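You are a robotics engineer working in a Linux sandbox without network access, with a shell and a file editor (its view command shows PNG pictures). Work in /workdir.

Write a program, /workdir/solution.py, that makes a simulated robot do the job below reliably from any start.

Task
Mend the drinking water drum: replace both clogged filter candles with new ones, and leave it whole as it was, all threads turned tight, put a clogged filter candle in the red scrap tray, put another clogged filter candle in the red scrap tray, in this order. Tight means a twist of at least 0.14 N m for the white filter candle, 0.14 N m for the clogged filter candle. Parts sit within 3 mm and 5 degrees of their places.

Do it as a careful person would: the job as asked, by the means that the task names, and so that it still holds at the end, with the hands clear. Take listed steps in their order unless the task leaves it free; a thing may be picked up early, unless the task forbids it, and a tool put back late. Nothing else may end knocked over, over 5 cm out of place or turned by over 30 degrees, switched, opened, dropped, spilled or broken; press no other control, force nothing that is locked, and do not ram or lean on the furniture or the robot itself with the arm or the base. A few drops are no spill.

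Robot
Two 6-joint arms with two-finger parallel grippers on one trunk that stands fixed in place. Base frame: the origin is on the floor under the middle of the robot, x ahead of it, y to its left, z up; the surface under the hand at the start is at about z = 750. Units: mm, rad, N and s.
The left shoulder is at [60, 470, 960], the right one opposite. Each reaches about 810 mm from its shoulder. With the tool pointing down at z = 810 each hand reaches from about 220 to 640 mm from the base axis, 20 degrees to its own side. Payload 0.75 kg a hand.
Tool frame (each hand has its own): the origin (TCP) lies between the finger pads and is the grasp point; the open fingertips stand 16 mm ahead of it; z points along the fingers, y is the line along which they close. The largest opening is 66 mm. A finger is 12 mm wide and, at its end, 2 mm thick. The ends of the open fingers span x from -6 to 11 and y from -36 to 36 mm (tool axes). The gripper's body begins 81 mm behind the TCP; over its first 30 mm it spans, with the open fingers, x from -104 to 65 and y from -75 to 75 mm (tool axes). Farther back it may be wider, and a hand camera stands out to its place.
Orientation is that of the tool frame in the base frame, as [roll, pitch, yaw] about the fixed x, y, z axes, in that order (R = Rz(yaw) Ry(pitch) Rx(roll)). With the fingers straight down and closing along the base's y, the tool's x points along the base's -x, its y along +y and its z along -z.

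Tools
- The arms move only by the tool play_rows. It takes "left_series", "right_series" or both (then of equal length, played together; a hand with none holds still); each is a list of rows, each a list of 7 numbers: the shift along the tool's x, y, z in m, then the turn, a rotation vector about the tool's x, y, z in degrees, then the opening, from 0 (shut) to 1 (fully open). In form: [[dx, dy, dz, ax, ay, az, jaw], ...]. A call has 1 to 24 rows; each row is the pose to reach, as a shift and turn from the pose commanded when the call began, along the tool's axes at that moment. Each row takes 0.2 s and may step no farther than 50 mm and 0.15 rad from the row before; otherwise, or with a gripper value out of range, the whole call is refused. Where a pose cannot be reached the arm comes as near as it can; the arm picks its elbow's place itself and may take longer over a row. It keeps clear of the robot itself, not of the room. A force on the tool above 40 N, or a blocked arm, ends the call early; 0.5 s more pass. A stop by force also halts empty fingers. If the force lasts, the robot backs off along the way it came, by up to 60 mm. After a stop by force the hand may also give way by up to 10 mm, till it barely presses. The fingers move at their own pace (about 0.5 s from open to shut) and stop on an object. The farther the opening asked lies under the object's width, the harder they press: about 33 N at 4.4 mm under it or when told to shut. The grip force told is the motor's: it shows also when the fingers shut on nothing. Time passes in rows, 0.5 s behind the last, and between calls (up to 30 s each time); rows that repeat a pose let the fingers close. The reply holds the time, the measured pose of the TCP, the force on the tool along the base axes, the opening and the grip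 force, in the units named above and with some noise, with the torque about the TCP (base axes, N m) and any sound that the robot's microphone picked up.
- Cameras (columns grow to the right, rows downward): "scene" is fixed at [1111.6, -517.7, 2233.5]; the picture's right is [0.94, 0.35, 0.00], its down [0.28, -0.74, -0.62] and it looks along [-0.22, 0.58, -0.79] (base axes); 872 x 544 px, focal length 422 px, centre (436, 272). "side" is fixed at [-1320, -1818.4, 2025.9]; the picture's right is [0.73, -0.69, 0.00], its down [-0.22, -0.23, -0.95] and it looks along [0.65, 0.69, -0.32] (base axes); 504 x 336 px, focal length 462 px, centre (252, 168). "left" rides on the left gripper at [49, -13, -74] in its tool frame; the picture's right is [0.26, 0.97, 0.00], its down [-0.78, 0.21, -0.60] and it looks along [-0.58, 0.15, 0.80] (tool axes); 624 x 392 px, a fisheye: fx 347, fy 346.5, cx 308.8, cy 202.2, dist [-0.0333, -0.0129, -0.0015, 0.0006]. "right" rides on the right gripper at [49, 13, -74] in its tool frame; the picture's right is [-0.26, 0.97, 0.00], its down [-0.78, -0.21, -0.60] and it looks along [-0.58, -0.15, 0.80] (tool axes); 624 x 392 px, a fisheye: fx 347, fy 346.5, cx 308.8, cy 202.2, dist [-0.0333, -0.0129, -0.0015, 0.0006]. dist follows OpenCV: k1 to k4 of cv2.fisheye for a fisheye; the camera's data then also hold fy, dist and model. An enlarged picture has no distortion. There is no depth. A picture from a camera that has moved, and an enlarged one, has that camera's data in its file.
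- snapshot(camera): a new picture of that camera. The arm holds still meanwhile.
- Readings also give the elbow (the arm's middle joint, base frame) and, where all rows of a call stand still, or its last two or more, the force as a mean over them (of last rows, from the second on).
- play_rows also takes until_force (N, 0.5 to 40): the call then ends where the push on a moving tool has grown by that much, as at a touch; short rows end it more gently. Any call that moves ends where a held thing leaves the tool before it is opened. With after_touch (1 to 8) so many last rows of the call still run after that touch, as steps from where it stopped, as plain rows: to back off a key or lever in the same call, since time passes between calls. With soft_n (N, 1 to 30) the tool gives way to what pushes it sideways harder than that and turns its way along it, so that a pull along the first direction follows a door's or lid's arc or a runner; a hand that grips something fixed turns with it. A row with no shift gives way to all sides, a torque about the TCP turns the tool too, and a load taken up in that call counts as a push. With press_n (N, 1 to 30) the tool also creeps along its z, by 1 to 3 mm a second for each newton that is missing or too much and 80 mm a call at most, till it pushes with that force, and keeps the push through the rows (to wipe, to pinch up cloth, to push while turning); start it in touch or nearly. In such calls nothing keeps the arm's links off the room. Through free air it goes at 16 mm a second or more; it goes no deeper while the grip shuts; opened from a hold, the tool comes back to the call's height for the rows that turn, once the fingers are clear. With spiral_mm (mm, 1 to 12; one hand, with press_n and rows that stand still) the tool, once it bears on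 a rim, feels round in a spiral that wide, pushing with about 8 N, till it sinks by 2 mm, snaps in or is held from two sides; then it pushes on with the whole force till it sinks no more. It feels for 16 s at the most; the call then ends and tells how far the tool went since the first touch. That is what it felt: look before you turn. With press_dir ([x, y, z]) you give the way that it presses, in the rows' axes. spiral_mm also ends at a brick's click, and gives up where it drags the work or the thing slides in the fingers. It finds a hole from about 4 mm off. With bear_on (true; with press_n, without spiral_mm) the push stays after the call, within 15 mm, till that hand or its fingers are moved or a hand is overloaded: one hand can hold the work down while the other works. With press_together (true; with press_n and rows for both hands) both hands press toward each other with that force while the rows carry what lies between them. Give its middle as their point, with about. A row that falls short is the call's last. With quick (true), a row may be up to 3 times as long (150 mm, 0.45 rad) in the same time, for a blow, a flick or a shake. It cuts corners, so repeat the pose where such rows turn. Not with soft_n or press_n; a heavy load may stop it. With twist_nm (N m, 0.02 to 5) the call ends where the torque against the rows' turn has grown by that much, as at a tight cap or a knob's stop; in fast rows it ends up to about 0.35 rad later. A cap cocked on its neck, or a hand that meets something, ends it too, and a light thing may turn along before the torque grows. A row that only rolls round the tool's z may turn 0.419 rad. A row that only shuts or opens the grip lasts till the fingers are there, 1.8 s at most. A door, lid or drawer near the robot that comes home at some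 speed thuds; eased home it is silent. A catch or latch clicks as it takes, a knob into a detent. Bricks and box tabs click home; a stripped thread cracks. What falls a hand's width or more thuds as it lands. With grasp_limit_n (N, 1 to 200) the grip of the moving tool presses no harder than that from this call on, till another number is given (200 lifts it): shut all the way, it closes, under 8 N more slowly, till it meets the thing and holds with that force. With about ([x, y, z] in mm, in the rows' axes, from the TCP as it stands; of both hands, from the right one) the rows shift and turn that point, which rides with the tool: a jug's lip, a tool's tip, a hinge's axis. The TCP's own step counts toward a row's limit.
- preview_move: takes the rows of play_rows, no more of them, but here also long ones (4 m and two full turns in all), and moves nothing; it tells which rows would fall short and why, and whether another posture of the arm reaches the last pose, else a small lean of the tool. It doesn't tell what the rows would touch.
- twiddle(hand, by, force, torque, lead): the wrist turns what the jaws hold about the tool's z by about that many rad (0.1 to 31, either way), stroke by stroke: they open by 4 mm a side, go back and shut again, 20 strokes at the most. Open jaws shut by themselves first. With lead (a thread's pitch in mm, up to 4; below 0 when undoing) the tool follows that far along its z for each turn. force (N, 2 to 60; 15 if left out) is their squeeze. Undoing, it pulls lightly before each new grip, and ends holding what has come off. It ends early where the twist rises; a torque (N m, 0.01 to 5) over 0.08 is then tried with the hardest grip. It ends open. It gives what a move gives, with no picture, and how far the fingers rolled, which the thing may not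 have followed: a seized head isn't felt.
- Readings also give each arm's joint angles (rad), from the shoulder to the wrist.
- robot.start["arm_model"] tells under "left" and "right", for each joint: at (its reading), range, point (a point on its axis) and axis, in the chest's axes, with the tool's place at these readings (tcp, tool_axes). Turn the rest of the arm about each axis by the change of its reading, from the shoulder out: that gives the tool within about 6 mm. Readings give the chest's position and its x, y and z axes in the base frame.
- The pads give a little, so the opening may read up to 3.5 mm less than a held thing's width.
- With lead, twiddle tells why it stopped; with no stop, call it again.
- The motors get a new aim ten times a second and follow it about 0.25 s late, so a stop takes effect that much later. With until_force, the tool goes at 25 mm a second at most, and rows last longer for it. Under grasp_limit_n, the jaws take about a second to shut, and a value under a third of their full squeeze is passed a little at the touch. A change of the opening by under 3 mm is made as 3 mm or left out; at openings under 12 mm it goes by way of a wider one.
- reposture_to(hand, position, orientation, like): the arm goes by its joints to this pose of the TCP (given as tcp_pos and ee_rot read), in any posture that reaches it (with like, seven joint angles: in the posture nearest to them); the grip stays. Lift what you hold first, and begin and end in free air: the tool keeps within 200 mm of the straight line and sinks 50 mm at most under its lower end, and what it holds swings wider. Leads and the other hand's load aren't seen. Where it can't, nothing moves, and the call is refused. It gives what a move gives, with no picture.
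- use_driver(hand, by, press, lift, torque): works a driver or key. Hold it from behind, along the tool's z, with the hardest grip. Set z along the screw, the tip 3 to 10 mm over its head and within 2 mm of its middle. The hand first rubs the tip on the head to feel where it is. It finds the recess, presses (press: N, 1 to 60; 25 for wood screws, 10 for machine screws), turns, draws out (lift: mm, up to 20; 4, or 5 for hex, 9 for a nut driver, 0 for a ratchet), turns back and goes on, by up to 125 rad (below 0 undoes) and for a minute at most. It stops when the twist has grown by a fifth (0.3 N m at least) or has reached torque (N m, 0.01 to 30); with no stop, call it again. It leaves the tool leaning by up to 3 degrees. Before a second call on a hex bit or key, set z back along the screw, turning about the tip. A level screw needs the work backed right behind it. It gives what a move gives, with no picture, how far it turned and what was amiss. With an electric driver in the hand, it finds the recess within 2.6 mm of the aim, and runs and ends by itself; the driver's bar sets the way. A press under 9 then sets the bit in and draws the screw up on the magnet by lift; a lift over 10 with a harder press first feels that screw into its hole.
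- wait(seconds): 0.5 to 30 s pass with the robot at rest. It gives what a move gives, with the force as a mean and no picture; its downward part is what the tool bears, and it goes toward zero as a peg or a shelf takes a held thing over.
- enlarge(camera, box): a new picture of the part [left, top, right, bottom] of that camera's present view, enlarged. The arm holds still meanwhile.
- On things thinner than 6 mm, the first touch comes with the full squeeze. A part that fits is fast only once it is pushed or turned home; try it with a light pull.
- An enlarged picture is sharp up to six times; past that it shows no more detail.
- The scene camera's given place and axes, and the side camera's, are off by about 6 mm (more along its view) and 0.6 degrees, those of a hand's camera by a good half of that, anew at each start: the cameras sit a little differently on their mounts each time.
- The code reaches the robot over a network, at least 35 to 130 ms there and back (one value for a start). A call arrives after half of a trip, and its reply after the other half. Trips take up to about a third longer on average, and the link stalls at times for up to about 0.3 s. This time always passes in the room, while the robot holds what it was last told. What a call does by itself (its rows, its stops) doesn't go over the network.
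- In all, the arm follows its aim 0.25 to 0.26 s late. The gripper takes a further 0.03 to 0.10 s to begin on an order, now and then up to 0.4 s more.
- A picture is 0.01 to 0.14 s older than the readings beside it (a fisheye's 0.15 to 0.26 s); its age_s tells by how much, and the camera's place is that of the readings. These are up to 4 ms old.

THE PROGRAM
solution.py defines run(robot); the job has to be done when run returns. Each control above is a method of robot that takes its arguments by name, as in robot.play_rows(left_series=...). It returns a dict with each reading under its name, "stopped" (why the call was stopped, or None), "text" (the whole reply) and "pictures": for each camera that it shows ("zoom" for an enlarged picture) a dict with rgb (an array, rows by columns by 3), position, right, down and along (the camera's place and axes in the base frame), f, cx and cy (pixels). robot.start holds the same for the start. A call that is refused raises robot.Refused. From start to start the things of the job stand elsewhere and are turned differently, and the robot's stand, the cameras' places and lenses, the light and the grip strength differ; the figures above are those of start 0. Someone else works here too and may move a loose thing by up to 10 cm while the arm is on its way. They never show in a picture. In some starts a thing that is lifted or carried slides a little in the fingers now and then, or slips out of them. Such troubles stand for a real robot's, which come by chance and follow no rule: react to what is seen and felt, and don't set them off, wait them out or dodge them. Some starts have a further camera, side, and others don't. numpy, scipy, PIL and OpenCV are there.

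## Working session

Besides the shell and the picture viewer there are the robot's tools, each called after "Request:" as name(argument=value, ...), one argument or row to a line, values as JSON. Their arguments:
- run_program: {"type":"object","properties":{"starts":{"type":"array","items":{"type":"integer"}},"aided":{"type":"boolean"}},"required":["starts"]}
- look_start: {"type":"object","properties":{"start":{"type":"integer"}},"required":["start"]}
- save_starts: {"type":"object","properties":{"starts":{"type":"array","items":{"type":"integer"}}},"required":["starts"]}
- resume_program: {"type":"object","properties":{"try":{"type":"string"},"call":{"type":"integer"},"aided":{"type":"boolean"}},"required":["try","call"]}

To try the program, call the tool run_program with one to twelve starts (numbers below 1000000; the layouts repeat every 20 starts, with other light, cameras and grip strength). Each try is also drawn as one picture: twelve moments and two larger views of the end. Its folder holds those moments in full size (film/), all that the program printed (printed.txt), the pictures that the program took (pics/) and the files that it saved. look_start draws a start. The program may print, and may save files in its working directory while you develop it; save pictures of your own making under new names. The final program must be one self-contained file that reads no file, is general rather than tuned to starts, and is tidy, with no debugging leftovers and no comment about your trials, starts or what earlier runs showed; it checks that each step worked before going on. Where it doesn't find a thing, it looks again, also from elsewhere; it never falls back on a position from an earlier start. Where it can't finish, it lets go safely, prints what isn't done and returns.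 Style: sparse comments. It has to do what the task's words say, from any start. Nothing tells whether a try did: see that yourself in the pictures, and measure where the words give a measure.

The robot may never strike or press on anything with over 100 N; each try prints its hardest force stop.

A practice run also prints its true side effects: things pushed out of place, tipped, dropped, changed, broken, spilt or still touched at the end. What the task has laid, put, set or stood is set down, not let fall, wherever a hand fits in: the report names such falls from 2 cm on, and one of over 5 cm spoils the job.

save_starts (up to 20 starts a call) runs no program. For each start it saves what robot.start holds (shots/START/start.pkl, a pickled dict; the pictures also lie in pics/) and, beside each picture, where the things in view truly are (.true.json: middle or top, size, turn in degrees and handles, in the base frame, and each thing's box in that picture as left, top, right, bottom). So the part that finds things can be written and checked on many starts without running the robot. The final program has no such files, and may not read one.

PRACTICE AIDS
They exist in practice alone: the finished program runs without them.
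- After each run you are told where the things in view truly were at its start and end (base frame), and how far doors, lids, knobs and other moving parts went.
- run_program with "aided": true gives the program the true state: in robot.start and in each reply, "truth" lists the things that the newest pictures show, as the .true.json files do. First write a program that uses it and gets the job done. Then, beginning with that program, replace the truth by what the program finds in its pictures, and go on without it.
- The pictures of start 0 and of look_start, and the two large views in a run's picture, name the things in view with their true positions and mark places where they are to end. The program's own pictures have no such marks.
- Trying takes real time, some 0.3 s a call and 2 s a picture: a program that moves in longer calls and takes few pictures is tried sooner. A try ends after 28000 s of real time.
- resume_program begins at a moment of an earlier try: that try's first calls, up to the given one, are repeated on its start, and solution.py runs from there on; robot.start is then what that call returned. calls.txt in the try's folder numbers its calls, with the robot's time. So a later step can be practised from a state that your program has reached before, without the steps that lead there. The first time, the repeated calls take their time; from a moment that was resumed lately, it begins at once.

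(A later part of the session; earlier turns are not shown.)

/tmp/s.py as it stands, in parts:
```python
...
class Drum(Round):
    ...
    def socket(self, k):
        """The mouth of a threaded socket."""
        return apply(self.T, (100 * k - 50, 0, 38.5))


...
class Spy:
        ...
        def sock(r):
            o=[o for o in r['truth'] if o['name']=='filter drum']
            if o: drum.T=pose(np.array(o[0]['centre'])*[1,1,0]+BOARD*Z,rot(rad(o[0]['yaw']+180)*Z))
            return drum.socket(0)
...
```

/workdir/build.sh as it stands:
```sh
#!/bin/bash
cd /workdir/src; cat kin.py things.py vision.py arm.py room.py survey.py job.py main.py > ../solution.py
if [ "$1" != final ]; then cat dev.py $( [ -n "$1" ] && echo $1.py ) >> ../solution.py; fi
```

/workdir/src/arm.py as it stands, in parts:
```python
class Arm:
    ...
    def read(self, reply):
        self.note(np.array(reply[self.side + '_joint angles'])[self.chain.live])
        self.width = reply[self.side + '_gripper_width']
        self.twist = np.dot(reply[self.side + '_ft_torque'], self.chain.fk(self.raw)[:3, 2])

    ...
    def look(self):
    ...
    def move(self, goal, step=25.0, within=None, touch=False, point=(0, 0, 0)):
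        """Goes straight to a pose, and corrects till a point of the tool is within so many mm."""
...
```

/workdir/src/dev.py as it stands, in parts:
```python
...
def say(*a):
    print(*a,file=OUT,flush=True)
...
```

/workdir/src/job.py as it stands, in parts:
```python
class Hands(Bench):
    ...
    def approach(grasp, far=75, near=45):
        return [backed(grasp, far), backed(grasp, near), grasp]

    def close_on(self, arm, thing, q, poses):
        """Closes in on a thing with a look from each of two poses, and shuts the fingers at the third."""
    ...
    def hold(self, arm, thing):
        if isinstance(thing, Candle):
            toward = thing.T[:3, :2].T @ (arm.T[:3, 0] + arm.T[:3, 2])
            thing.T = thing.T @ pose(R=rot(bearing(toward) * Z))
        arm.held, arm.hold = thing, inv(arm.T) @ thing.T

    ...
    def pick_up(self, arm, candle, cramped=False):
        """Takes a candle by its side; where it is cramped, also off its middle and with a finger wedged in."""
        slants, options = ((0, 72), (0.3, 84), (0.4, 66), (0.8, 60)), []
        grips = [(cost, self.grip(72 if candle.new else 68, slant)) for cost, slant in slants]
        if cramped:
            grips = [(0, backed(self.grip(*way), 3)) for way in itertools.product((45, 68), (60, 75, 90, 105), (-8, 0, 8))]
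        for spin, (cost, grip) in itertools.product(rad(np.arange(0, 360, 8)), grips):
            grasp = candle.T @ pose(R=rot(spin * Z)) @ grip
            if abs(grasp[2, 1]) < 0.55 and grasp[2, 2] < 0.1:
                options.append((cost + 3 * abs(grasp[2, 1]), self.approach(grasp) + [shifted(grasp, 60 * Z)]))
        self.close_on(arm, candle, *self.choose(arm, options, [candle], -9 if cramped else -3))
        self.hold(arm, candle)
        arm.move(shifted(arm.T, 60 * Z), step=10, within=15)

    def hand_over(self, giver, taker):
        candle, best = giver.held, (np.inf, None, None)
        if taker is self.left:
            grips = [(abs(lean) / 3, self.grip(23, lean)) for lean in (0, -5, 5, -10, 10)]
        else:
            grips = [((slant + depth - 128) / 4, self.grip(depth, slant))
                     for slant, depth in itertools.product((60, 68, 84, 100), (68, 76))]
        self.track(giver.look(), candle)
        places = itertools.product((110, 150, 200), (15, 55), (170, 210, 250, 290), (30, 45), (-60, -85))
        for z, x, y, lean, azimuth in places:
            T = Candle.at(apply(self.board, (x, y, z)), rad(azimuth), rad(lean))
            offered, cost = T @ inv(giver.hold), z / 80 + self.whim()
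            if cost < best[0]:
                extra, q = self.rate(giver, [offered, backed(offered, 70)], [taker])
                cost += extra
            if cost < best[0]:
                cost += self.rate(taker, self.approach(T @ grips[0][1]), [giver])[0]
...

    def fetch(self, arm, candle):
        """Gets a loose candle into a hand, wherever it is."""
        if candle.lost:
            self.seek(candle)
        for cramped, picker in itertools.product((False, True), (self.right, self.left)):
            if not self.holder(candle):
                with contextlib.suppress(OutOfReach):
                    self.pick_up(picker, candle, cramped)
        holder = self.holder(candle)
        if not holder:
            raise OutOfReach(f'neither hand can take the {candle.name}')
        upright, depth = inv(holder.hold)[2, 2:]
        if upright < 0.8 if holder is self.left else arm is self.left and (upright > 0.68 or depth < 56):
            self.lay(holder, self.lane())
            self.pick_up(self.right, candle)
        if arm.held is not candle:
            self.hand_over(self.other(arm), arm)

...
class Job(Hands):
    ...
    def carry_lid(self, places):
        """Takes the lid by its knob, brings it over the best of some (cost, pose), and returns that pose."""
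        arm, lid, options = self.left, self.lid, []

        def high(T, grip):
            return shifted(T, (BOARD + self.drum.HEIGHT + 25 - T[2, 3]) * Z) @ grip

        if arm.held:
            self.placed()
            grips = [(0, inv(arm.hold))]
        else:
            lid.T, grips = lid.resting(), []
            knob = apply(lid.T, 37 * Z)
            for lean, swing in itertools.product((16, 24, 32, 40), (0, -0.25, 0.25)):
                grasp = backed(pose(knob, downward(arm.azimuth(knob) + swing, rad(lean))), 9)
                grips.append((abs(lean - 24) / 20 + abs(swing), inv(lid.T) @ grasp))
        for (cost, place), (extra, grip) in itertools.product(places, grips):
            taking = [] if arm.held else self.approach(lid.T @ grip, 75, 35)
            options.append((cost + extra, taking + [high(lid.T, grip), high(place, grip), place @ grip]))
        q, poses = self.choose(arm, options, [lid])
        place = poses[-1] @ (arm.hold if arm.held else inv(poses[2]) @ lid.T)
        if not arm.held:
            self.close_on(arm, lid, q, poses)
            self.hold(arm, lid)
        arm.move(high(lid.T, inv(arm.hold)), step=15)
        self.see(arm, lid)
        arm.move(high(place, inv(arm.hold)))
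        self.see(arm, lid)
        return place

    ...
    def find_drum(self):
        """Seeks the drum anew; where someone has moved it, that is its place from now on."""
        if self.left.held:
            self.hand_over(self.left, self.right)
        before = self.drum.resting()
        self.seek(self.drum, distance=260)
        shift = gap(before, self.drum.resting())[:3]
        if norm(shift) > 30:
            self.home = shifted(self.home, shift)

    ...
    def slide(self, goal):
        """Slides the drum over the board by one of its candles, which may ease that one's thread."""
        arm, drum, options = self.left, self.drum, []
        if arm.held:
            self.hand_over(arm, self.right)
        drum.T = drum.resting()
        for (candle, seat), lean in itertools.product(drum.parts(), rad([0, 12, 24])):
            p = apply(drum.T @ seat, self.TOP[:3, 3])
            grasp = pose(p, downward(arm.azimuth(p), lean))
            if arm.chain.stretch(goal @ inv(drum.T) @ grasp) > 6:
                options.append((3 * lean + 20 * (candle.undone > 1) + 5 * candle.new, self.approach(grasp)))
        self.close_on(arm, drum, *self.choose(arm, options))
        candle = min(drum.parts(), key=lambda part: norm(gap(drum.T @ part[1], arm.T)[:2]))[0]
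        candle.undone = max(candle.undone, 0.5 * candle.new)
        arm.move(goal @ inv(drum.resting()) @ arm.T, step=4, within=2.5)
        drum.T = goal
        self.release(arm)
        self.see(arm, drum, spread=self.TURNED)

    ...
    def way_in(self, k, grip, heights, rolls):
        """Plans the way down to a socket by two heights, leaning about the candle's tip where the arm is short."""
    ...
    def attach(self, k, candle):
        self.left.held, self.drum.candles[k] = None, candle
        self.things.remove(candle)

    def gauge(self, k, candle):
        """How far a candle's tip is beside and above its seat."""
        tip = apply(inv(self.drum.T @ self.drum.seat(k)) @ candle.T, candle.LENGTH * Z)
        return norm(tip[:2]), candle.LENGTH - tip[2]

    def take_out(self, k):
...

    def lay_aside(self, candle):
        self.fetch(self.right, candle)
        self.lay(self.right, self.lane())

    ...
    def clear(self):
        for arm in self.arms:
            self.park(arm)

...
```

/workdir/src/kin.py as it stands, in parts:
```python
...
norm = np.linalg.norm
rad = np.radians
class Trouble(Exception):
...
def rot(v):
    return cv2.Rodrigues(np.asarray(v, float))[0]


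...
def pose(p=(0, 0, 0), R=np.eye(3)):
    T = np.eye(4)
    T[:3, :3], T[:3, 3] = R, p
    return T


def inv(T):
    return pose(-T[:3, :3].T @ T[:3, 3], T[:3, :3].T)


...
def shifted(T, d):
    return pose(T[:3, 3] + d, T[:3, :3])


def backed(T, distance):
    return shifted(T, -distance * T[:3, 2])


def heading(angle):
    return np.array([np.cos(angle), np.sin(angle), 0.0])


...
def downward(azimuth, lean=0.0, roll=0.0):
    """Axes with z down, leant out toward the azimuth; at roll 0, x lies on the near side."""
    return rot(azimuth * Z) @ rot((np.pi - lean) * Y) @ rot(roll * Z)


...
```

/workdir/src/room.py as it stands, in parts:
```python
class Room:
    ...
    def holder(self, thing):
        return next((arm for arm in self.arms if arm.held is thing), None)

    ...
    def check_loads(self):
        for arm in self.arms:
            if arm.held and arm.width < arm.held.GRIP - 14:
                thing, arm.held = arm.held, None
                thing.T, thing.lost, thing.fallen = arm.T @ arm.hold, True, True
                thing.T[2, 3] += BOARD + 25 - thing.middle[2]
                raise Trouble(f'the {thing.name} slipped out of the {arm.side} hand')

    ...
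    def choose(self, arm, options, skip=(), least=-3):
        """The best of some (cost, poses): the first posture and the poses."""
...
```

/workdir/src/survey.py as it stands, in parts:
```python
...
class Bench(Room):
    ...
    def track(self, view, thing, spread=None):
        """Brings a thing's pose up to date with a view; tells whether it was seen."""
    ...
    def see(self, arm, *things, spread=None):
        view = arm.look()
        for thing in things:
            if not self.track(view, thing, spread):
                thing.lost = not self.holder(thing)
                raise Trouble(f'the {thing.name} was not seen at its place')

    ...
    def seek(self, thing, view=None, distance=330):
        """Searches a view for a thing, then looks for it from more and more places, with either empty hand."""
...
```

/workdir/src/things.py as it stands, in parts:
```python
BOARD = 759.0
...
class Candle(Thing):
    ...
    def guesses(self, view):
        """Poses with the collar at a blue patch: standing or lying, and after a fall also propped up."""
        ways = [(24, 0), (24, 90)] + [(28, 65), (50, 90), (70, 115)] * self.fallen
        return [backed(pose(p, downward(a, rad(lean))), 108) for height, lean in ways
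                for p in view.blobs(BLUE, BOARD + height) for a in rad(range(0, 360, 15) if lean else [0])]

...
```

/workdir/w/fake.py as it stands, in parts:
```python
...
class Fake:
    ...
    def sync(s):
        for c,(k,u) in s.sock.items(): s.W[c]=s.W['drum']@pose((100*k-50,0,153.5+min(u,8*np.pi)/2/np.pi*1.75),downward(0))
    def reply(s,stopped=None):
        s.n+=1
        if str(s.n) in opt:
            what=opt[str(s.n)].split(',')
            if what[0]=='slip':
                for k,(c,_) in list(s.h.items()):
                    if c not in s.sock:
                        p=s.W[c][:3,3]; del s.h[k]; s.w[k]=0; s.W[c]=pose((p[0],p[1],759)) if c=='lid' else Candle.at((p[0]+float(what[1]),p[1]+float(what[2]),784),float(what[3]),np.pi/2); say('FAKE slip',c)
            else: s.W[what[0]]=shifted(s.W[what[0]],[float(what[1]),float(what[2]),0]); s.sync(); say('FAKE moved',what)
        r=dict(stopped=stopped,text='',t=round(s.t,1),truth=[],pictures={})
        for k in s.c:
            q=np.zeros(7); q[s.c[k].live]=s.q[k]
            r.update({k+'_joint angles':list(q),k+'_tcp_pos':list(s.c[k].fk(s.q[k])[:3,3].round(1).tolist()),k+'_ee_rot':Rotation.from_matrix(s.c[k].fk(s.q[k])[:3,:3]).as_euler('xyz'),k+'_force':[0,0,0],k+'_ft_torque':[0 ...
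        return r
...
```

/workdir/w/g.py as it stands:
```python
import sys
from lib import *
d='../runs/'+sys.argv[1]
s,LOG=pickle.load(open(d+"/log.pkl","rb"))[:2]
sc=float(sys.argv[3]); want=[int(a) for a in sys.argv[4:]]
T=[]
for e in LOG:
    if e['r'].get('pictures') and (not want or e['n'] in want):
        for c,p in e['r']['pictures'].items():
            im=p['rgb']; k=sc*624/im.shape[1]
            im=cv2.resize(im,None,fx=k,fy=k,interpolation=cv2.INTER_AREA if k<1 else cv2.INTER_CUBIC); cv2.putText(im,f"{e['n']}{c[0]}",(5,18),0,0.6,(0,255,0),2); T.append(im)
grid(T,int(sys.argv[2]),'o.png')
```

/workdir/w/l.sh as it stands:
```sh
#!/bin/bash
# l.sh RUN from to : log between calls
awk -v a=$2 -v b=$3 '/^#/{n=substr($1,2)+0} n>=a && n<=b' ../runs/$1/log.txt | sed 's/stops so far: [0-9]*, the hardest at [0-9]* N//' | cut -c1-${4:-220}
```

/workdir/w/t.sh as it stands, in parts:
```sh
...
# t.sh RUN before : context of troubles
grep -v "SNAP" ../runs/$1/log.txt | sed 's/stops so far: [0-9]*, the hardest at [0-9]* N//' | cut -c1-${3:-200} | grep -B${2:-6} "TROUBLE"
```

```bash
cd /workdir/w; cat t33.py
```

```text
from r import *
for name in sorted(os.listdir('../runs')):
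    if name[:3] not in('013','014','015') or name=='014_start25': continue
    start,LOG,EV=pickle.load(open(f'../runs/{name}/log.pkl','rb')); out=[]; sup=[]
    for e in EV:
        if e['kind']!='track': continue
        st=LOG[e['n']-1]
        if not any(a['held']==e['tag'] for a in st['arms'].values()): continue
        d=gap(e['prior'],e['T']); ang=np.degrees(np.arccos(min(1,e['prior'][:3,2]@e['T'][:3,2])))
        m=apply(e['T'],60*Z*(e['tag']!='lid'))-apply(e['prior'],60*Z*(e['tag']!='lid'))
        sup.append(round(e['support'],2))
        if norm(m)>3.5 or ang>3 or e['support']<0.58: out.append(f"#{e['n']} {e['tag']} {st['who'][-3]} {norm(m):.1f}mm {ang:.1f}deg s{e['support']:.2f}")
    print(name,len(sup),min(sup),out)
```

```bash
cd /workdir/w && ./l.sh 016_start22 433 450 200 | grep -v "^#.*go" ; python g.py 016_start22 3 0.8 $(grep SNAP ../runs/016_start22/log.txt | awk '{n=substr($1,2)+0; if(n>=432 && n<=464) print n}' | head -12)
```

```text
#433 t803.2 take_out.move l 10 [525.7, 292.1, 968.5] q [ 0.38  0.5   1.17 -0.04  1.46  1.89] F [-9.7, 4.0, -3.5] tw -0.02 w 0.0 stopped in row 4 (left hand): the held thing left the tool; the commande
!! TROUBLE the clogged candle slipped out of the left hand ['take_out', 'move', 'follow', 'play', 'ended', 'check_loads']
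#434 t804.2 release.press l 2 [526.4, 292.3, 972.7] q [ 0.38  0.49  1.16 -0.04  1.45  1.89] F [18.3, -7.5, 2.8] tw 0.02 w 0.0
#435 t805.6 release.grip l 2 [526.4, 292.3, 973.0] q [ 0.38  0.49  1.17 -0.04  1.45  1.89] F [12.6, -5.0, 0.3] tw 0.04 w 57.6
#436 t808.1 release.move l 9 [524.3, 294.4, 1051.6] q [ 0.38  0.47  0.93 -0.04  1.68  1.89] F [-21.8, 8.2, -12.4] tw -0.01 w 57.6
== take_out [1] try 1 t808.1
== lay_aside ['clogged1'] try 0 t808.1
     plan [0.21 0.46 1.07 0.32 1.73 0.58] [ 500.  314. 1024.] [-0.18 -0.28 -0.94]
#439 SNAP l seek.look_at drum[705,434,780]y-95t0 whit[435,-195,826]y-90t0 whit[519,193,849]y44t0 clog[525,293,856]y105t0 clog[460,13,783]y150t92 DRUM[522,243,838]y-93t0
     find clogged1 None
     plan [0.33 0.59 0.84 0.19 1.87 0.64] [ 503.  281. 1025.] [-0.21 -0.12 -0.97]
#441 SNAP l seek.look_at drum[705,434,780]y-95t0 whit[435,-195,826]y-90t0 whit[519,193,849]y44t0 clog[525,293,856]y105t0 clog[460,13,783]y150t92 DRUM[522,243,838]y-93t0 filt[846,44,892]y-90t0
     find clogged1 None
     plan [ 0.1   0.04  1.47 -0.    1.63  0.38] [ 429.  436. 1078.] [ 0.  0. -1.]
#443 SNAP l seek.look_at drum[705,434,780]y-95t0 whit[435,-195,826]y-90t0 whit[519,193,849]y44t0 clog[525,293,856]y105t0 clog[460,13,783]y150t92 DRUM[522,243,838]y-93t0
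     find clogged1 None
     plan [ 0.25  0.33  1.3   0.53  1.56 -0.33] [ 467.  264. 1037.] [-0.16 -0.48 -0.86]
#445 SNAP l seek.look_at drum[705,434,780]y-95t0 whit[435,-195,826]y-90t0 whit[519,193,849]y44t0 clog[525,293,856]y105t0 clog[460,13,783]y150t92 DRUM[522,243,838]y-93t0
     find clogged1 None
     plan [ 0.45  0.26  1.4  -0.44  1.16 -0.86] [ 542.  324. 1038.] [ 0.47  0.21 -0.86]
#447 SNAP l seek.look_at drum[705,434,780]y-95t0 whit[435,-195,826]y-90t0 whit[519,193,849]y44t0 clog[525,293,856]y105t0 clog[460,13,783]y150t92 DRUM[522,243,838]y-93t0
     find clogged1 None
     plan [ 0.58 -0.08  1.57  0.11  1.87  0.23] [ 291.  294. 1095.] [-0.24  0.03 -0.97]
#449 SNAP l seek.look_at drum[705,434,780]y-95t0 whit[435,-195,826]y-90t0 whit[519,193,849]y44t0 clog[525,293,856]y105t0 clog[460,13,783]y150t92 DRUM[522,243,838]y-93t0
     find clogged1 None
     plan [ 0.95  0.97  0.56 -0.02  0.86 -1.58] [479. 110. 942.] [ 0.41  0.54 -0.74]
```

View /workdir/w/o.png

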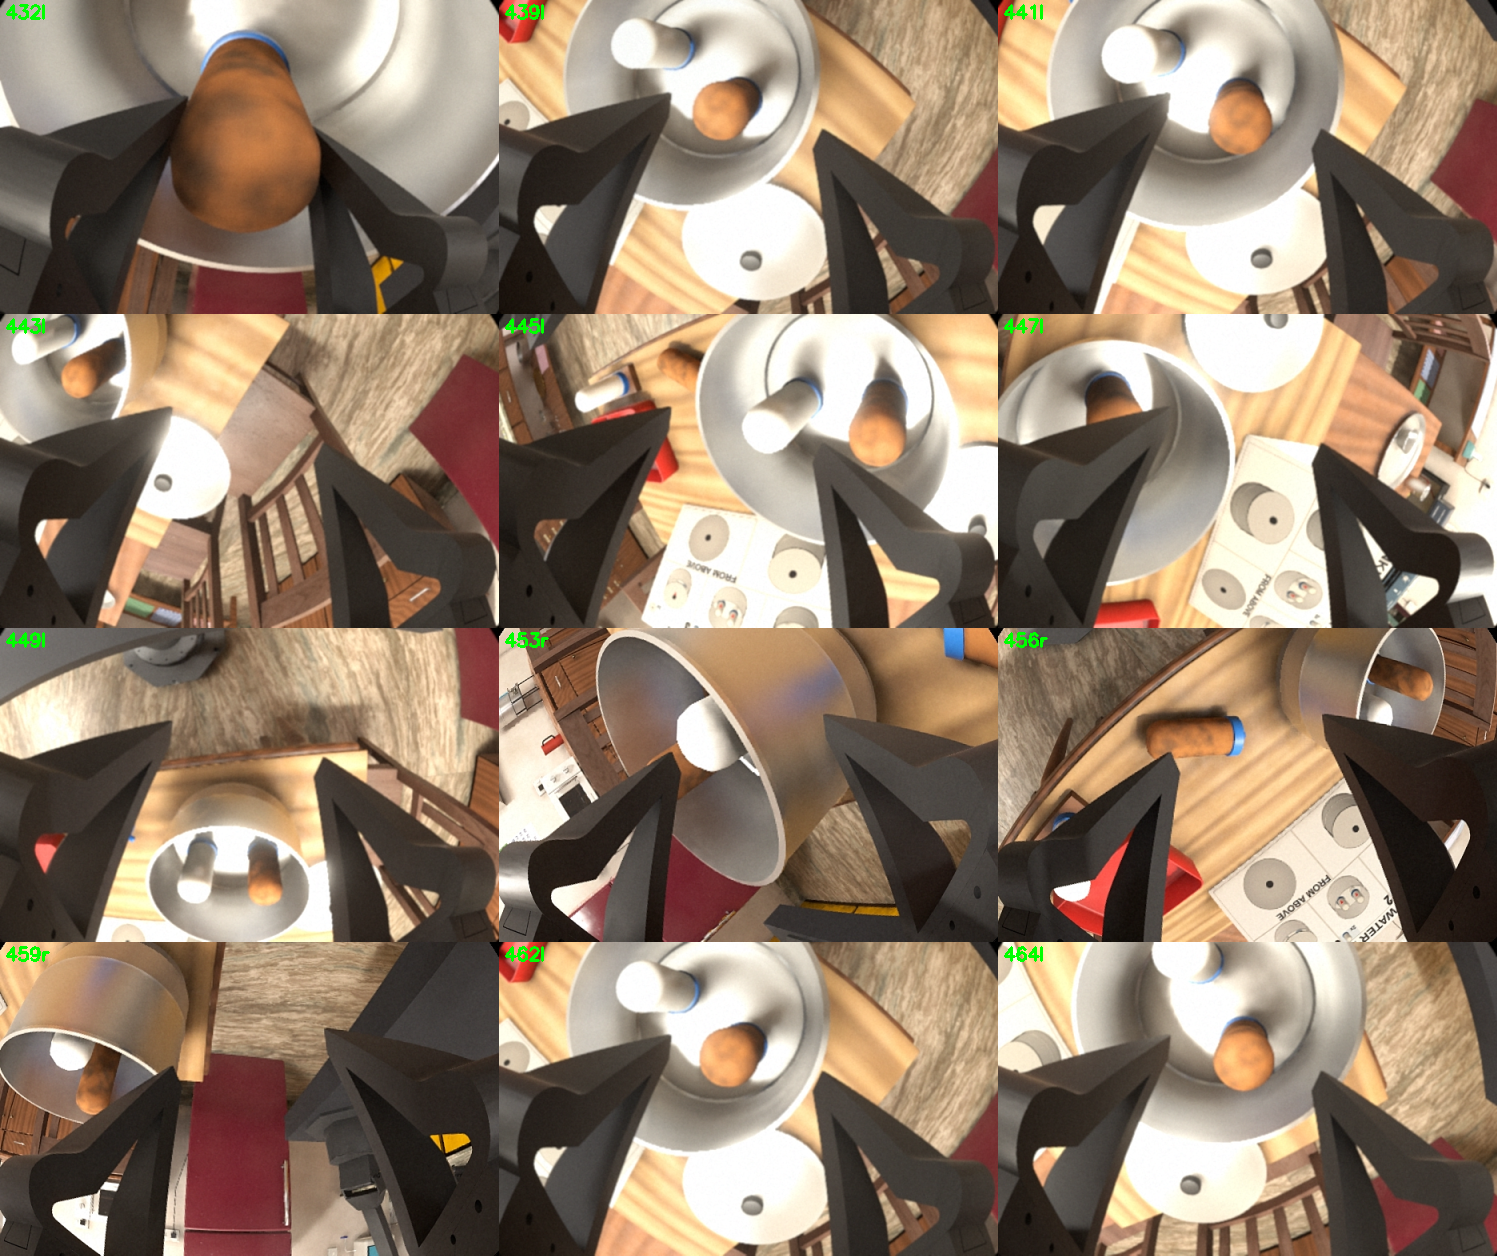

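```bash
cd /workdir/w && grep -n "TROUBLE" ../runs/016_start50/log.txt; n=$(grep -B2 "TROUBLE" ../runs/016_start50/log.txt | grep -o "^#[0-9]*" | head -1 | tr -d '#'); ./l.sh 016_start50 $((n-14)) $((n+30)) 230 | sed 's/drum\[[^ ]* //; s/red [^ ]* //'; for s in 46 48 49; do grep "SNAP" ../runs/016_start$s/log.txt | grep "seek.look_at" | grep DRUM | tail -3 | cut -c1-220; done
```

```text
320:!! TROUBLE the left hand has no proper grip ['fit', 'put_in', 'fetch', 'hand_over', 'close_on']
#218 SNAP r fetch.hand_over whit[435,-295,826]y-90t0 whit[432,-384,859]y-95t1 clog[500,232,849]y-89t0 clog[506,-36,783]y136t92 red[573,-335,786]y-90t0
     track new0 0.43/130 [ 435.3 -385.1  872.6] tilt 1.4 err [ 3.3 -1.1 13.6] moved [ -0.9  -2.2 -10.9] UNSURE
     find new0 0.80/146 [ 435.1 -383.4  860.3] tilt 0.6 err [3.1 0.6 1.3]
#219 t493.7 hand_over.go r 11 [436.1, -375.9, 1048.9] q [-0.08 -0.27  2.5   2.08  0.78  0.47] F [8.0, -0.8, -5.8] tw 0.09 w 44.2
#220 t499.2 hand_over.go r 24 [444.4, -85.4, 865.6] q [0.71 0.7  1.18 0.21 1.18 2.12] F [-16.5, -13.9, -2.8] tw 0.02 w 44.2
#221 t500.3 hand_over.go r 2 [444.5, -85.3, 865.5] q [0.71 0.7  1.18 0.21 1.18 2.12] F [-9.4, -8.6, 0.6] tw -0.03 w 44.2
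#222 t501.3 hand_over.press r 2 [444.0, -85.2, 864.7] q [0.72 0.7  1.18 0.21 1.18 2.12] F [-5.7, -5.3, -1.0] tw -0.02 w 44.2
#223 SNAP r fetch.hand_over whit[435,-295,826]y-90t0 whit[444,-94,857]y-27t46 clog[506,-36,783]y136t92 DRUM[501,182,838]y-89t0 red[573,-335,786]y-90t0 filt[846,-56,892]y-90t0
     track new0 0.86/146 [447.6 -92.6 859.7] tilt 45.0 err [3.6 1.4 2.7] moved [-0.   0.1 -0.1] 
     plan [ 0.74  0.6   1.28  0.76  0.8  -1.15] [446. -64. 888.] [ 0.05 -0.71 -0.71]
#224 t503.0 close_on.grip l 2 [328.4, 393.5, 1285.6] q [ 0.28 -0.48  1.39  0.    1.53  0.01] F [4.2, -0.3, 11.0] tw 0.02 w 65.8
#225 t508.2 close_on.go l 22 [432.7, -17.0, 944.6] q [ 0.76  0.6   1.27  0.74  0.81 -1.14] F [-13.5, 12.8, 0.9] tw 0.07 w 65.8
#226 SNAP l close_on.see whit[435,-295,826]y-90t0 whit[444,-94,857]y-27t46 clog[506,-36,783]y136t92 DRUM[501,182,838]y-89t0 red[573,-335,786]y-90t0 filt[846,-56,892]y-90t0
     track new0 0.61/90 [447.3 -91.5 857.1] tilt 45.5 err [3.3 2.5 0.1] moved [-0.3  1.3 -2.1] 
#227 t509.7 close_on.move l 2 [437.9, -11.5, 939.5] q [ 0.74  0.6   1.29  0.79  0.8  -1.19] F [3.2, -4.2, 4.9] tw 0.06 w 65.8
#228 t511.0 close_on.move l 3 [440.0, -26.7, 909.8] q [ 0.76  0.69  1.23  0.75  0.78 -1.12] F [-12.5, 14.1, 2.2] tw 0.09 w 65.8
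#229 t512.0 close_on.move l 2 [440.9, -31.0, 913.9] q [ 0.76  0.69  1.22  0.78  0.78 -1.16] F [-11.7, 12.3, 2.4] tw 0.04 w 65.8
#230 SNAP l close_on.see whit[435,-295,826]y-90t0 whit[444,-94,857]y-27t46 clog[506,-36,783]y136t92 DRUM[501,182,838]y-89t0 red[573,-335,786]y-90t0 filt[846,-56,892]y-90t0
     track new0 0.67/122 [446.9 -91.9 856.8] tilt 45.6 err [ 2.9  2.1 -0.2] moved [-0.2 -0.3  0.7] 
#231 t514.5 close_on.move l 6 [440.2, -59.8, 884.2] q [ 0.8   0.81  1.1   0.76  0.76 -1.1 ] F [-15.3, 18.2, 3.2] tw -0.07 w 65.7
#232 t515.5 close_on.move l 2 [442.6, -62.7, 882.8] q [ 0.8   0.82  1.08  0.77  0.75 -1.1 ] F [-16.4, 20.1, 3.6] tw 0.02 w 65.8
#233 t521.3 close_on.grip l 2 [441.2, -64.7, 881.4] q [ 0.81  0.82  1.08  0.76  0.76 -1.1 ] F [-12.2, 15.5, 2.4] tw 0.03 w 56.7
!! TROUBLE the left hand has no proper grip ['fit', 'put_in', 'fetch', 'hand_over', 'close_on']
#234 t522.3 release.press l 2 [441.2, -64.8, 881.3] q [ 0.81  0.82  1.08  0.76  0.76 -1.1 ] F [-14.1, 15.9, 2.1] tw 0.05 w 56.7
#235 t524.0 release.grip l 2 [441.2, -64.5, 881.6] q [ 0.81  0.83  1.07  0.76  0.76 -1.1 ] F [-8.4, 10.3, 2.7] tw -0.08 w 58.9
#236 t526.4 release.move l 8 [439.9, -14.0, 914.1] q [ 0.74  0.65  1.27  0.8   0.8  -1.19] F [15.1, -15.9, -4.7] tw 0.0 w 57.9
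#237 t527.6 recover.move r 3 [446.3, -87.2, 870.5] q [0.72 0.7  1.15 0.19 1.22 2.14] F [-7.3, -6.6, -6.7] tw 0.02 w 44.2
== fit [0] try 1 t527.6
#238 SNAP r fetch.lay whit[435,-295,826]y-90t0 whit[447,-96,863]y-27t47 clog[506,-36,783]y136t92 DRUM[501,182,838]y-89t0 red[573,-335,786]y-90t0 filt[846,-56,892]y-90t0
     track new0 0.85/146 [450.  -94.5 865.3] tilt 46.0 err [3.  1.5 2.3] moved [ 0.5 -1.   1.4] 
#239 t537.2 park.go l 22 [330.4, 389.2, 1284.3] q [ 0.29 -0.47  1.39 -0.    1.53  0.02] F [6.9, -0.7, 6.9] tw 0.04 w 57.9
     plan [ 0.62  0.5   1.63 -0.02  0.47  0.04] [ 483. -171.  842.] [ 0.43  0.29 -0.86]
#240 t544.5 lay.go r 24 [513.9, -142.6, 916.9] q [ 0.63  0.43  1.57 -0.02  0.58  0.23] F [14.2, 11.6, -3.2] tw 0.14 w 44.2
#241 t546.4 lay.go r 6 [517.4, -149.3, 925.1] q [ 0.62  0.39  1.62 -0.06  0.5   0.02] F [15.2, 11.8, -1.9] tw 0.08 w 44.2
#242 t548.0 lay.go r 5 [510.9, -152.9, 861.2] q [ 0.62  0.51  1.62 -0.04  0.5   0.02] F [-6.6, -5.7, 1.9] tw 0.04 w 44.2
#243 SNAP r fetch.lay whit[435,-295,826]y-90t0 whit[522,-146,865]y125t90 clog[506,-36,783]y136t92 red[573,-335,786]y-90t0 filt[846,-56,892]y-90t0 DRUM[501,182,838]y-89t0
     track new0 0.76/146 [ 523.9 -143.3  866.8] tilt 89.5 err [1.9 2.7 1.8] moved [ 0.1  0.  -0. ] 
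#244 t550.2 lower.move r 6 [509.2, -148.3, 791.9] q [ 0.63  0.65  1.65 -0.07  0.32  0.07] F [3.7, 2.6, 3.6] tw 0.01 w 44.2
#245 t552.0 lower.move r 6 [511.3, -148.9, 779.3] q [ 0.62  0.67  1.66 -0.05  0.27  0.02] F [2.1, 3.0, 8.5] tw -0.1 w 44.2
#246 t553.1 release.press r 2 [511.6, -148.9, 779.3] q [ 0.62  0.67  1.66 -0.05  0.27  0.02] F [8.4, 7.2, -3.3] tw 0.06 w 44.2
#247 t555.2 release.grip r 2 [511.2, -148.6, 779.2] q [ 0.62  0.67  1.66 -0.03  0.27  0.  ] F [1.3, 2.3, 0.5] tw -0.04 w 51.2
#248 t556.2 release.grip r 2 [511.2, -148.7, 779.2] q [ 0.62  0.67  1.66 -0.03  0.27  0.  ] F [1.5, 1.4, -0.6] tw -0.07 w 51.2
#249 t557.4 release.grip r 2 [512.1, -149.0, 779.4] q [ 0.62  0.67  1.66 -0.05  0.27  0.02] F [6.0, 2.7, -0.3] tw 0.04 w 66.0
#250 t559.7 release.move r 8 [480.8, -170.6, 840.6] q [ 0.62  0.45  1.83 -0.03  0.32 -0.01] F [12.0, 9.2, -6.1] tw 0.05 w 66.0
#251 SNAP r lay.see whit[435,-295,826]y-90t0 whit[521,-140,783]y127t92 clog[506,-36,783]y136t92 red[574,-340,786]y-89t0 DRUM[501,182,838]y-89t0 filt[846,-56,892]y-90t0
     track new0 0.79/129 [ 523.4 -137.   784.4] tilt 88.1 err [2.4 3.  1.4] moved [-0.9  4.7  0.3] 
     plan [ 0.62  0.59  1.44  0.01  0.77 -0.01] [ 530. -132.  845.] [ 0.27  0.2  -0.94]
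#252 t563.4 close_on.go r 10 [508.1, -149.8, 853.9] q [ 0.63  0.6   1.42 -0.02  0.81 -0.04] F [-11.8, -8.8, 0.8] tw 0.04 w 66.0
#253 SNAP r close_on.see whit[435,-295,826]y-90t0 whit[521,-140,783]y127t92 clog[506,-36,783]y136t92 red[574,-340,786]y-89t0 DRUM[501,182,838]y-89t0 filt[846,-56,892]y-90t0
     track new0 0.87/126 [ 524.6 -137.5  784.2] tilt 88.4 err [3.6 2.5 1.2] moved [ 1.3 -0.5 -0.2] 
#254 t565.2 close_on.move r 4 [516.7, -142.8, 823.2] q [ 0.63  0.68  1.38 -0.02  0.76 -0.01] F [-13.1, -9.4, 2.6] tw 0.01 w 66.0
#255 SNAP r close_on.see whit[435,-295,826]y-90t0 whit[521,-140,783]y127t92 clog[506,-36,783]y136t92 red[574,-340,786]y-89t0 DRUM[501,182,838]y-89t0 filt[846,-56,892]y-90t0
     track new0 0.85/157 [ 524.6 -137.6  784.8] tilt 88.2 err [3.6 2.4 1.8] moved [ 0.  -0.2  0.6] 
#256 t567.4 close_on.move r 6 [527.5, -133.1, 780.7] q [ 0.63  0.8   1.32 -0.01  0.7  -0.06] F [-14.3, -10.2, 4.4] tw -0.01 w 66.0
#257 t569.1 close_on.grip r 2 [529.4, -132.5, 780.8] q [ 0.62  0.8   1.32 -0.01  0.69 -0.07] F [-3.6, -1.1, 3.6] tw 0.03 w 43.9
#258 t571.2 pick_up.move r 7 [529.7, -136.0, 834.0] q [ 0.62  0.71  1.29 -0.02  0.81 -0.04] F [-1.3, -1.1, -10.5] tw 0.04 w 43.9
#259 SNAP r fetch.hand_over whit[435,-295,826]y-90t0 whit[522,-141,837]y128t92 clog[506,-36,783]y136t92 red[574,-340,786]y-89t0 filt[846,-56,892]y-90t0 DRUM[501,182,838]y-89t0
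     track new0 0.85/135 [ 522.7 -138.1  838.8] tilt 88.2 err [0.7 2.9 1.8] moved [-0.4  2.1  1.6] 
#260 t577.6 hand_over.go r 24 [464.0, -100.0, 911.3] q [0.62 0.52 1.4  0.44 0.94 1.66] F [15.2, 12.1, -4.2] tw -0.07 w 43.9
#261 t579.2 hand_over.go r 5 [456.6, -97.0, 919.2] q [0.61 0.5  1.42 0.49 0.94 1.81] F [11.2, 9.4, -6.0] tw -0.05 w 43.9
#262 t581.1 hand_over.go r 6 [448.0, -98.8, 856.0] q [0.62 0.62 1.41 0.48 0.95 1.83] F [-12.8, -9.7, 0.0] tw -0.02 w 43.9
#5 SNAP l seek.look_at drum[430,200,930]y-90t0 whit[335,-245,826]y-90t0 whit[335,-335,826]y-90t0 DRUM[430,200,838]y-90t0
#82 SNAP l seek.look_at drum[621,362,780]y-91t0 whit[335,-245,826]y-90t0 whit[335,-335,826]y-90t0 clog[430,250,849]y-90t0 clog[430,150,849]y-90t0 DRUM[430,200,838]y-90t0
#585 SNAP l seek.look_at drum[621,362,780]y-91t0 whit[430,260,849]y129t0 whit[427,160,849]y-2t0 clog[441,-91,783]y143t92 clog[408,14,784]y147t92 DRUM[429,210,838]y-91t0
#5 SNAP l seek.look_at drum[480,350,930]y-90t0 whit[385,-95,826]y-90t0 whit[385,-185,826]y-90t0 DRUM[480,350,838]y-90t0
#80 SNAP l seek.look_at drum[655,531,780]y-91t0 whit[385,-95,826]y-90t0 whit[385,-185,826]y-90t0 clog[480,400,849]y-90t0 clog[480,300,849]y-90t0 DRUM[480,350,838]y-90t0
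#535 SNAP l seek.look_at drum[655,531,780]y-91t0 whit[478,394,849]y-89t0 whit[478,294,849]y22t0 clog[456,61,783]y151t92 clog[389,118,784]y162t92 DRUM[478,344,838]y-90t0
#5 SNAP l seek.look_at drum[430,250,930]y-90t0 whit[335,-195,826]y-90t0 whit[335,-285,826]y-90t0 DRUM[430,250,838]y-90t0
#69 SNAP l seek.look_at drum[605,430,780]y-90t0 whit[335,-195,826]y-90t0 whit[335,-285,826]y-90t0 clog[430,300,849]y-90t0 clog[430,200,849]y-90t0 DRUM[430,250,838]y-90t0
#519 SNAP l seek.look_at drum[605,430,780]y-90t0 whit[422,312,849]y134t0 whit[423,212,849]y23t0 clog[441,-43,783]y147t92 clog[409,50,784]y148t92 DRUM[423,262,838]y-90t0
```

```bash
cd /workdir/w && for r in ../runs/016_*; do echo $r; grep -v SNAP $r/log.txt | grep "stopped" | grep -v "twist" | sed 's/stops so far: [0-9]*, the hardest at [0-9]* N//' | cut -c1-260; done; cat ../src/m9.py; cat ../src/m8.py
```

```text
../runs/016_start22
#433 t803.2 take_out.move l 10 [525.7, 292.1, 968.5] q [ 0.38  0.5   1.17 -0.04  1.46  1.89] F [-9.7, 4.0, -3.5] tw -0.02 w 0.0 stopped in row 4 (left hand): the held thing left the tool; the commanded pose is now the measured one
../runs/016_start25
../runs/016_start40
../runs/016_start41
#83 t236.5 turn.roll l 9 [425.3, 101.2, 891.7] q [ 0.78  0.65  1.16  0.03  1.34 -1.93] F [-1.0, 0.8, 0.1] tw -0.04 w 45.6  stopped in row 8 (left hand): the force on the tool passed its limit at 40 N (the readings are from after the stop); the commanded pose i
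../runs/016_start43
../runs/016_start44
../runs/016_start46
../runs/016_start47
../runs/016_start48
../runs/016_start49
../runs/016_start50
#383 t773.9 snug.roll l 1 [499.7, 137.7, 890.7] q [ 0.65  0.8   0.9  -0.01  1.46  1.97] F [-5.3, 3.0, -2.3] tw 0.07 w 45.8  stopped in row 1 (left hand): the force on the tool passed its limit at 40 N (the readings are from after the stop); the commanded pose 
../runs/016_start59
_snug=Job.snug
def _test(s,k):
    r=_snug(s,k)
    if r and k==0 and not DEV.get('tested'):
        DEV['tested']=1; arm=s.left; out=[]
        arm.roll(arm.raw[5]); arm.press(14)
        for i in range(22):
            arm.roll(arm.command[5]+0.03); s.drum.candles[k].undone+=0.03; out.append((round(float(arm.raw[5]),3),round(float(arm.twist),2)))
        say('   BREAK',out); s.see(arm,s.drum,spread=s.TURNED)
        r=_snug(s,k)
    return r
Job.snug=_test
def main(robot):
    room=Room(robot); L,R=room.arms; ARMS.update(left=L,right=R)
    D=thing(robot.start,'drum lid') or [thing(robot.start,'red scrap tray')[0]+[-43,485,0]]
    D=D[0]*[1,1,0]+BOARD*Z
    room.things+=[Lid(pose(D+150*Z)),Tray(pose(D+[43,-485,0])),*[Candle(pose(D+[-95,y,131],downward(0)),True) for y in (-535,-445)],Block(pose(D+[219,0,0],rot(rad(30)*Y)),(0,-416,-200),(200,4,305))]
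    rng=np.random.default_rng(int(D[0]+D[1]))
    def visit(a,options):
        for T in options:
            qs=[q for q in a.postures(T,0.12) if abs(q[4])>0.3 and a.chain.stretch(T)>15 and room.gaps(a,q).min()>45]
            if qs:
                q=qs[rng.integers(len(qs))]
                try: room.go(a,q); a.look(); return
                except Trouble as e: say('trouble',e)
        say('no view')
    for a,s,own,far in ((L,1,D+160*Z,D+[0,-485,50]),(R,-1,D+[-10,-485,50],D+160*Z)):
        P=np.array([470,250*s,850.]); visit(a,[a.aim(P,420,downward(a.azimuth(P),rad(25)))])
        for k in range(9):
            visit(a,(a.aim(own,rng.uniform(200,300)+(s<0)*50,downward(rng.uniform(-np.pi,np.pi),rad(rng.uniform(5,50)),rng.uniform(-np.pi,np.pi))) for _ in range(400)))
        for k in range(2):
            visit(a,(a.aim(far,rng.uniform(330,430),downward(a.azimuth(far)+rng.uniform(-.6,.6),rad(rng.uniform(30,55)),rng.uniform(-1,1))) for _ in range(400)))
        room.go(a,np.r_[0.5,-0.4,1.4,0,1.5,0])
```

```bash
cd /workdir && cp -r src old/src_ctx6a && python - <<'EOF'
import re
def sub(f,a,b):
    s=open(f).read(); assert s.count(a)==1,(f,a,s.count(a)); open(f,'w').write(s.replace(a,b))
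T='src/things.py'; J='src/job.py'
sub(T,'''        """Poses with the collar at a blue patch: standing or lying, and after a fall also propped up."""
        ways = [(24, 0), (24, 90)] + [(28, 65), (50, 90), (70, 115)] * self.fallen
''','''        """Poses with the collar at a blue patch: standing or lying, and after a fall also propped up or in the drum."""
        ways = [(24, 0), (24, 90)]
        if self.fallen:
            ways += [(28, 65), (70, 115), (52, 0), (52, 20), (52, 40), (52, 65), (50, 90)]
''')
sub(J,'''        """Takes a candle by its side; where it is cramped, also off its middle and with a finger wedged in."""
        slants, options = ((0, 72), (0.3, 84), (0.4, 66), (0.8, 60)), []
        grips = [(cost, self.grip(72 if candle.new else 68, slant)) for cost, slant in slants]
        if cramped:
            grips = [(0, backed(self.grip(*way), 3)) for way in itertools.product((45, 68), (60, 75, 90, 105), (-8, 0, 8))]
        for spin, (cost, grip) in itertools.product(rad(np.arange(0, 360, 8)), grips):
            grasp = candle.T @ pose(R=rot(spin * Z)) @ grip
            if abs(grasp[2, 1]) < 0.55 and grasp[2, 2] < 0.1:
                options.append((cost + 3 * abs(grasp[2, 1]), self.approach(grasp) + [shifted(grasp, 60 * Z)]))
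        self.close_on(arm, candle, *self.choose(arm, options, [candle], -9 if cramped else -3))
        self.hold(arm, candle)
        arm.move(shifted(arm.T, 60 * Z), step=10, within=15)

    def hand_over(self, giver, taker):
''','''        """Takes a candle by its side; where it is cramped, also by its top, off its middle or with a finger wedged in."""
        slants, options = ((0, 72), (0.3, 84), (0.4, 66), (0.8, 60)), []
        grips = [(cost, self.grip(72 if candle.new else 68, slant)) for cost, slant in slants]
        if cramped:
            ways = itertools.product((45, 68), (60, 75, 90, 105), (-8, 0, 8))
            grips = [(1, backed(self.grip(*way), 3)) for way in ways]
            grips += [(slant / 30, self.grip(23, -slant)) for slant in (0, 11, 22, 33) if arm is self.left]
        lift = (155 if norm((candle.middle - self.drum.p)[:2]) < self.drum.BORE else 60) * Z
        for spin, (cost, grip) in itertools.product(rad(np.arange(0, 360, 8)), grips):
            grasp = candle.T @ pose(R=rot(spin * Z)) @ grip
            if abs(grasp[2, 1]) < 0.55 and grasp[2, 2] < 0.1:
                options.append((cost + 3 * abs(grasp[2, 1]), self.approach(grasp) + [shifted(grasp, lift)]))
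        q, poses = self.choose(arm, options, [candle], -9 if cramped else -3)
        self.close_on(arm, candle, q, poses)
        self.hold(arm, candle)
        arm.move(poses[-1] if lift[2] > 60 else shifted(arm.T, lift), step=10, within=15)

    def passable(self, arm):
        """Looks whether a hand holds its candle so that the other one can take it."""
        self.track(arm.look(), arm.held)
        upright, depth = inv(arm.hold)[2, 2:]
        return upright > 0.75 if arm is self.left else upright < 0.68 and depth > 56

    def hand_over(self, giver, taker):
''')
sub(J,'''        self.track(giver.look(), candle)
        places = itertools''','''        places = itertools''')
sub(J,'''        self.track(giver.look(), candle)
        options = [(cost, self.approach''','''        if not self.passable(giver):
            raise Trouble(f'the {candle.name} has slid in the fingers')
        options = [(cost, self.approach''')
sub(J,'''        upright, depth = inv(holder.hold)[2, 2:]
        if upright < 0.8 if holder is self.left else arm is self.left and (upright > 0.68 or depth < 56):
''','''        if self.left in (arm, holder) and not self.passable(holder):
''')
sub(J,'''            self.hand_over(self.left, self.right)
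''','''            self.fetch(self.right, self.left.held)
''')
sub(J,'''            self.hand_over(arm, self.right)
''','''            self.fetch(self.right, arm.held)
''')
sub(J,'''    def lay_aside(self, candle):
''','''    def fetch(self, arm, candle):
        """Also gets a candle that has fallen back into a socket."""
        drum = self.drum
        if candle.lost:
            self.seek(candle)
            for k in (0, 1):
                if not drum.candles[k] and self.gauge(k, candle)[0] < 8 and candle.T[2, 2] < -0.995:
                    self.attach(k, candle)
                    candle.undone = candle.THREAD
        if candle in drum.candles:
            self.take_out(drum.candles.index(candle))
        super().fetch(arm, candle)

    def lay_aside(self, candle):
''')
sub(J,'''        if candle.lost:
            self.seek(candle)
        for cramped, picker''','''        for cramped, picker''')
sub(J,'''(BOARD + self.drum.HEIGHT + 25 - T[2, 3])''','''(BOARD + self.drum.HEIGHT + 32 - T[2, 3])''')
sub(J,'''        arm.move(high(lid.T, inv(arm.hold)), step=15)
''','''        arm.move(high(lid.T, inv(arm.hold)), step=15, within=6)
''')
EOF
grep -n "candle.lost\|\.lost" src/job.py
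```

```text
204:        if lid.lost:
267:        if drum.lost:
334:        candle.T, candle.lost = self.drum.T @ self.drum.seat(k), False
367:        if candle.lost:
487:        if tray.lost and self.right.held:
491:        if candle.lost:
```

```bash
cd /workdir && python - <<'EOF'
def sub(f,a,b):
    s=open(f).read(); assert s.count(a)==1,(f,a,s.count(a)); open(f,'w').write(s.replace(a,b))
J='src/job.py'
sub(J,'''        q, poses = self.choose(arm, options, [candle], -9 if cramped else -3)
        self.close_on(arm, candle, q, poses)
        self.hold(arm, candle)
        arm.move(poses[-1] if lift[2] > 60 else shifted(arm.T, lift), step=10, within=15)
''','''        self.close_on(arm, candle, *self.choose(arm, options, [candle], -9 if cramped else -3))
        self.hold(arm, candle)
        arm.move(shifted(arm.T, lift), step=10, within=15)
''')
# the stand-in can drop a candle into the drum
sub('w/fake.py','''            else: s.W[what[0]]=shifted''','''            elif what[0]=='lean':
                for k,(c,_) in list(s.h.items()):
                    kk=int(what[1]); del s.h[k]; s.w[k]=0; s.sock.pop(c,None); say('FAKE lean',c)
                    if float(what[3])==0: s.sock[c]=[kk,8*np.pi]; s.sync()
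                    else: s.W[c]=s.W['drum']@backed(pose((100*kk-50,0,30),downward(rad(float(what[2])),-rad(float(what[3])))),127)
            else: s.W[what[0]]=shifted''')
EOF
cat > src/m10.py <<'EOF'
_lay_aside=Job.lay_aside
_rng={}
def _drop(s,candle,size):
    rng=_rng.setdefault('r',np.random.default_rng(int(abs(s.robot.start['left_tcp_pos'][0])*100)))
    arm=s.left; off=rng.uniform(*size)*heading(rng.uniform(0,6.28)); say('   DROP',off.round(1))
    q,poses=s.way_in(0,inv(arm.hold),(155,52),[arm.raw[5]])
    arm.move(shifted(poses[1],off),step=15,within=2); s.see(arm,s.drum,candle)
    arm.grip(0.87); arm.width=0; s.check_loads()
def lay_aside(s,candle):
    n=DEV.get('drops',0)
    if n==0: DEV['drops']=1; _drop(s,candle,(0,4))
    if n==1:
        s.fetch(s.left,candle); DEV['drops']=2; s.failures=0
        if s.left.hold[2,2]>0.99 and norm((s.left.T[:3,3]-s.drum.p)[:2])<100: _drop(s,candle,(5,22))
    _lay_aside(s,candle)
    s.clear(); raise RuntimeError('test over')
Job.lay_aside=lay_aside
EOF
./build.sh; cd w; ls ../shots; time python fake.py 19; grep -n "take_out.move\|TROUBLE" fake_19.txt | cut -c1-120
```

```text
0
1
10
11
12
13
14
15
16
17
18
19
2
3
4
5
6
7
8
9
Done.
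19 t 811 calls 516 {'new0': [0, np.float64(2.220446049250313e-16)], 'new1': [1, 0]} {'lid': [0.0, -0.0, 210.0], 'clogged0': [4.0, 43.0, 25.0], 'clogged1': [4.0, -43.0, 25.0]}
178:#120 t225.8 take_out.move l 4 [530.0, 300.0, 911.1] q [ 0.35  0.56  1.26 -0.    1.33  1.88] F [0, 0, 0] tw 0.0 w 45 
182:#122 t228.4 take_out.move l 10 [530.0, 300.0, 1044.1] q [ 0.35  0.54  0.84 -0.    1.76  1.88] F [0, 0, 0] tw 0.0 w 4
432:#313 t515.8 take_out.move l 4 [530.0, 400.0, 911.1] q [0.15 0.47 1.4  0.   1.27 1.88] F [0, 0, 0] tw 0.0 w 45 
436:#315 t518.4 take_out.move l 10 [530.0, 400.0, 1044.1] q [0.15 0.42 1.03 0.   1.69 1.88] F [0, 0, 0] tw 0.0 w 45 
real	1m49.892s
user	1m48.732s
sys	0m2.157s
```

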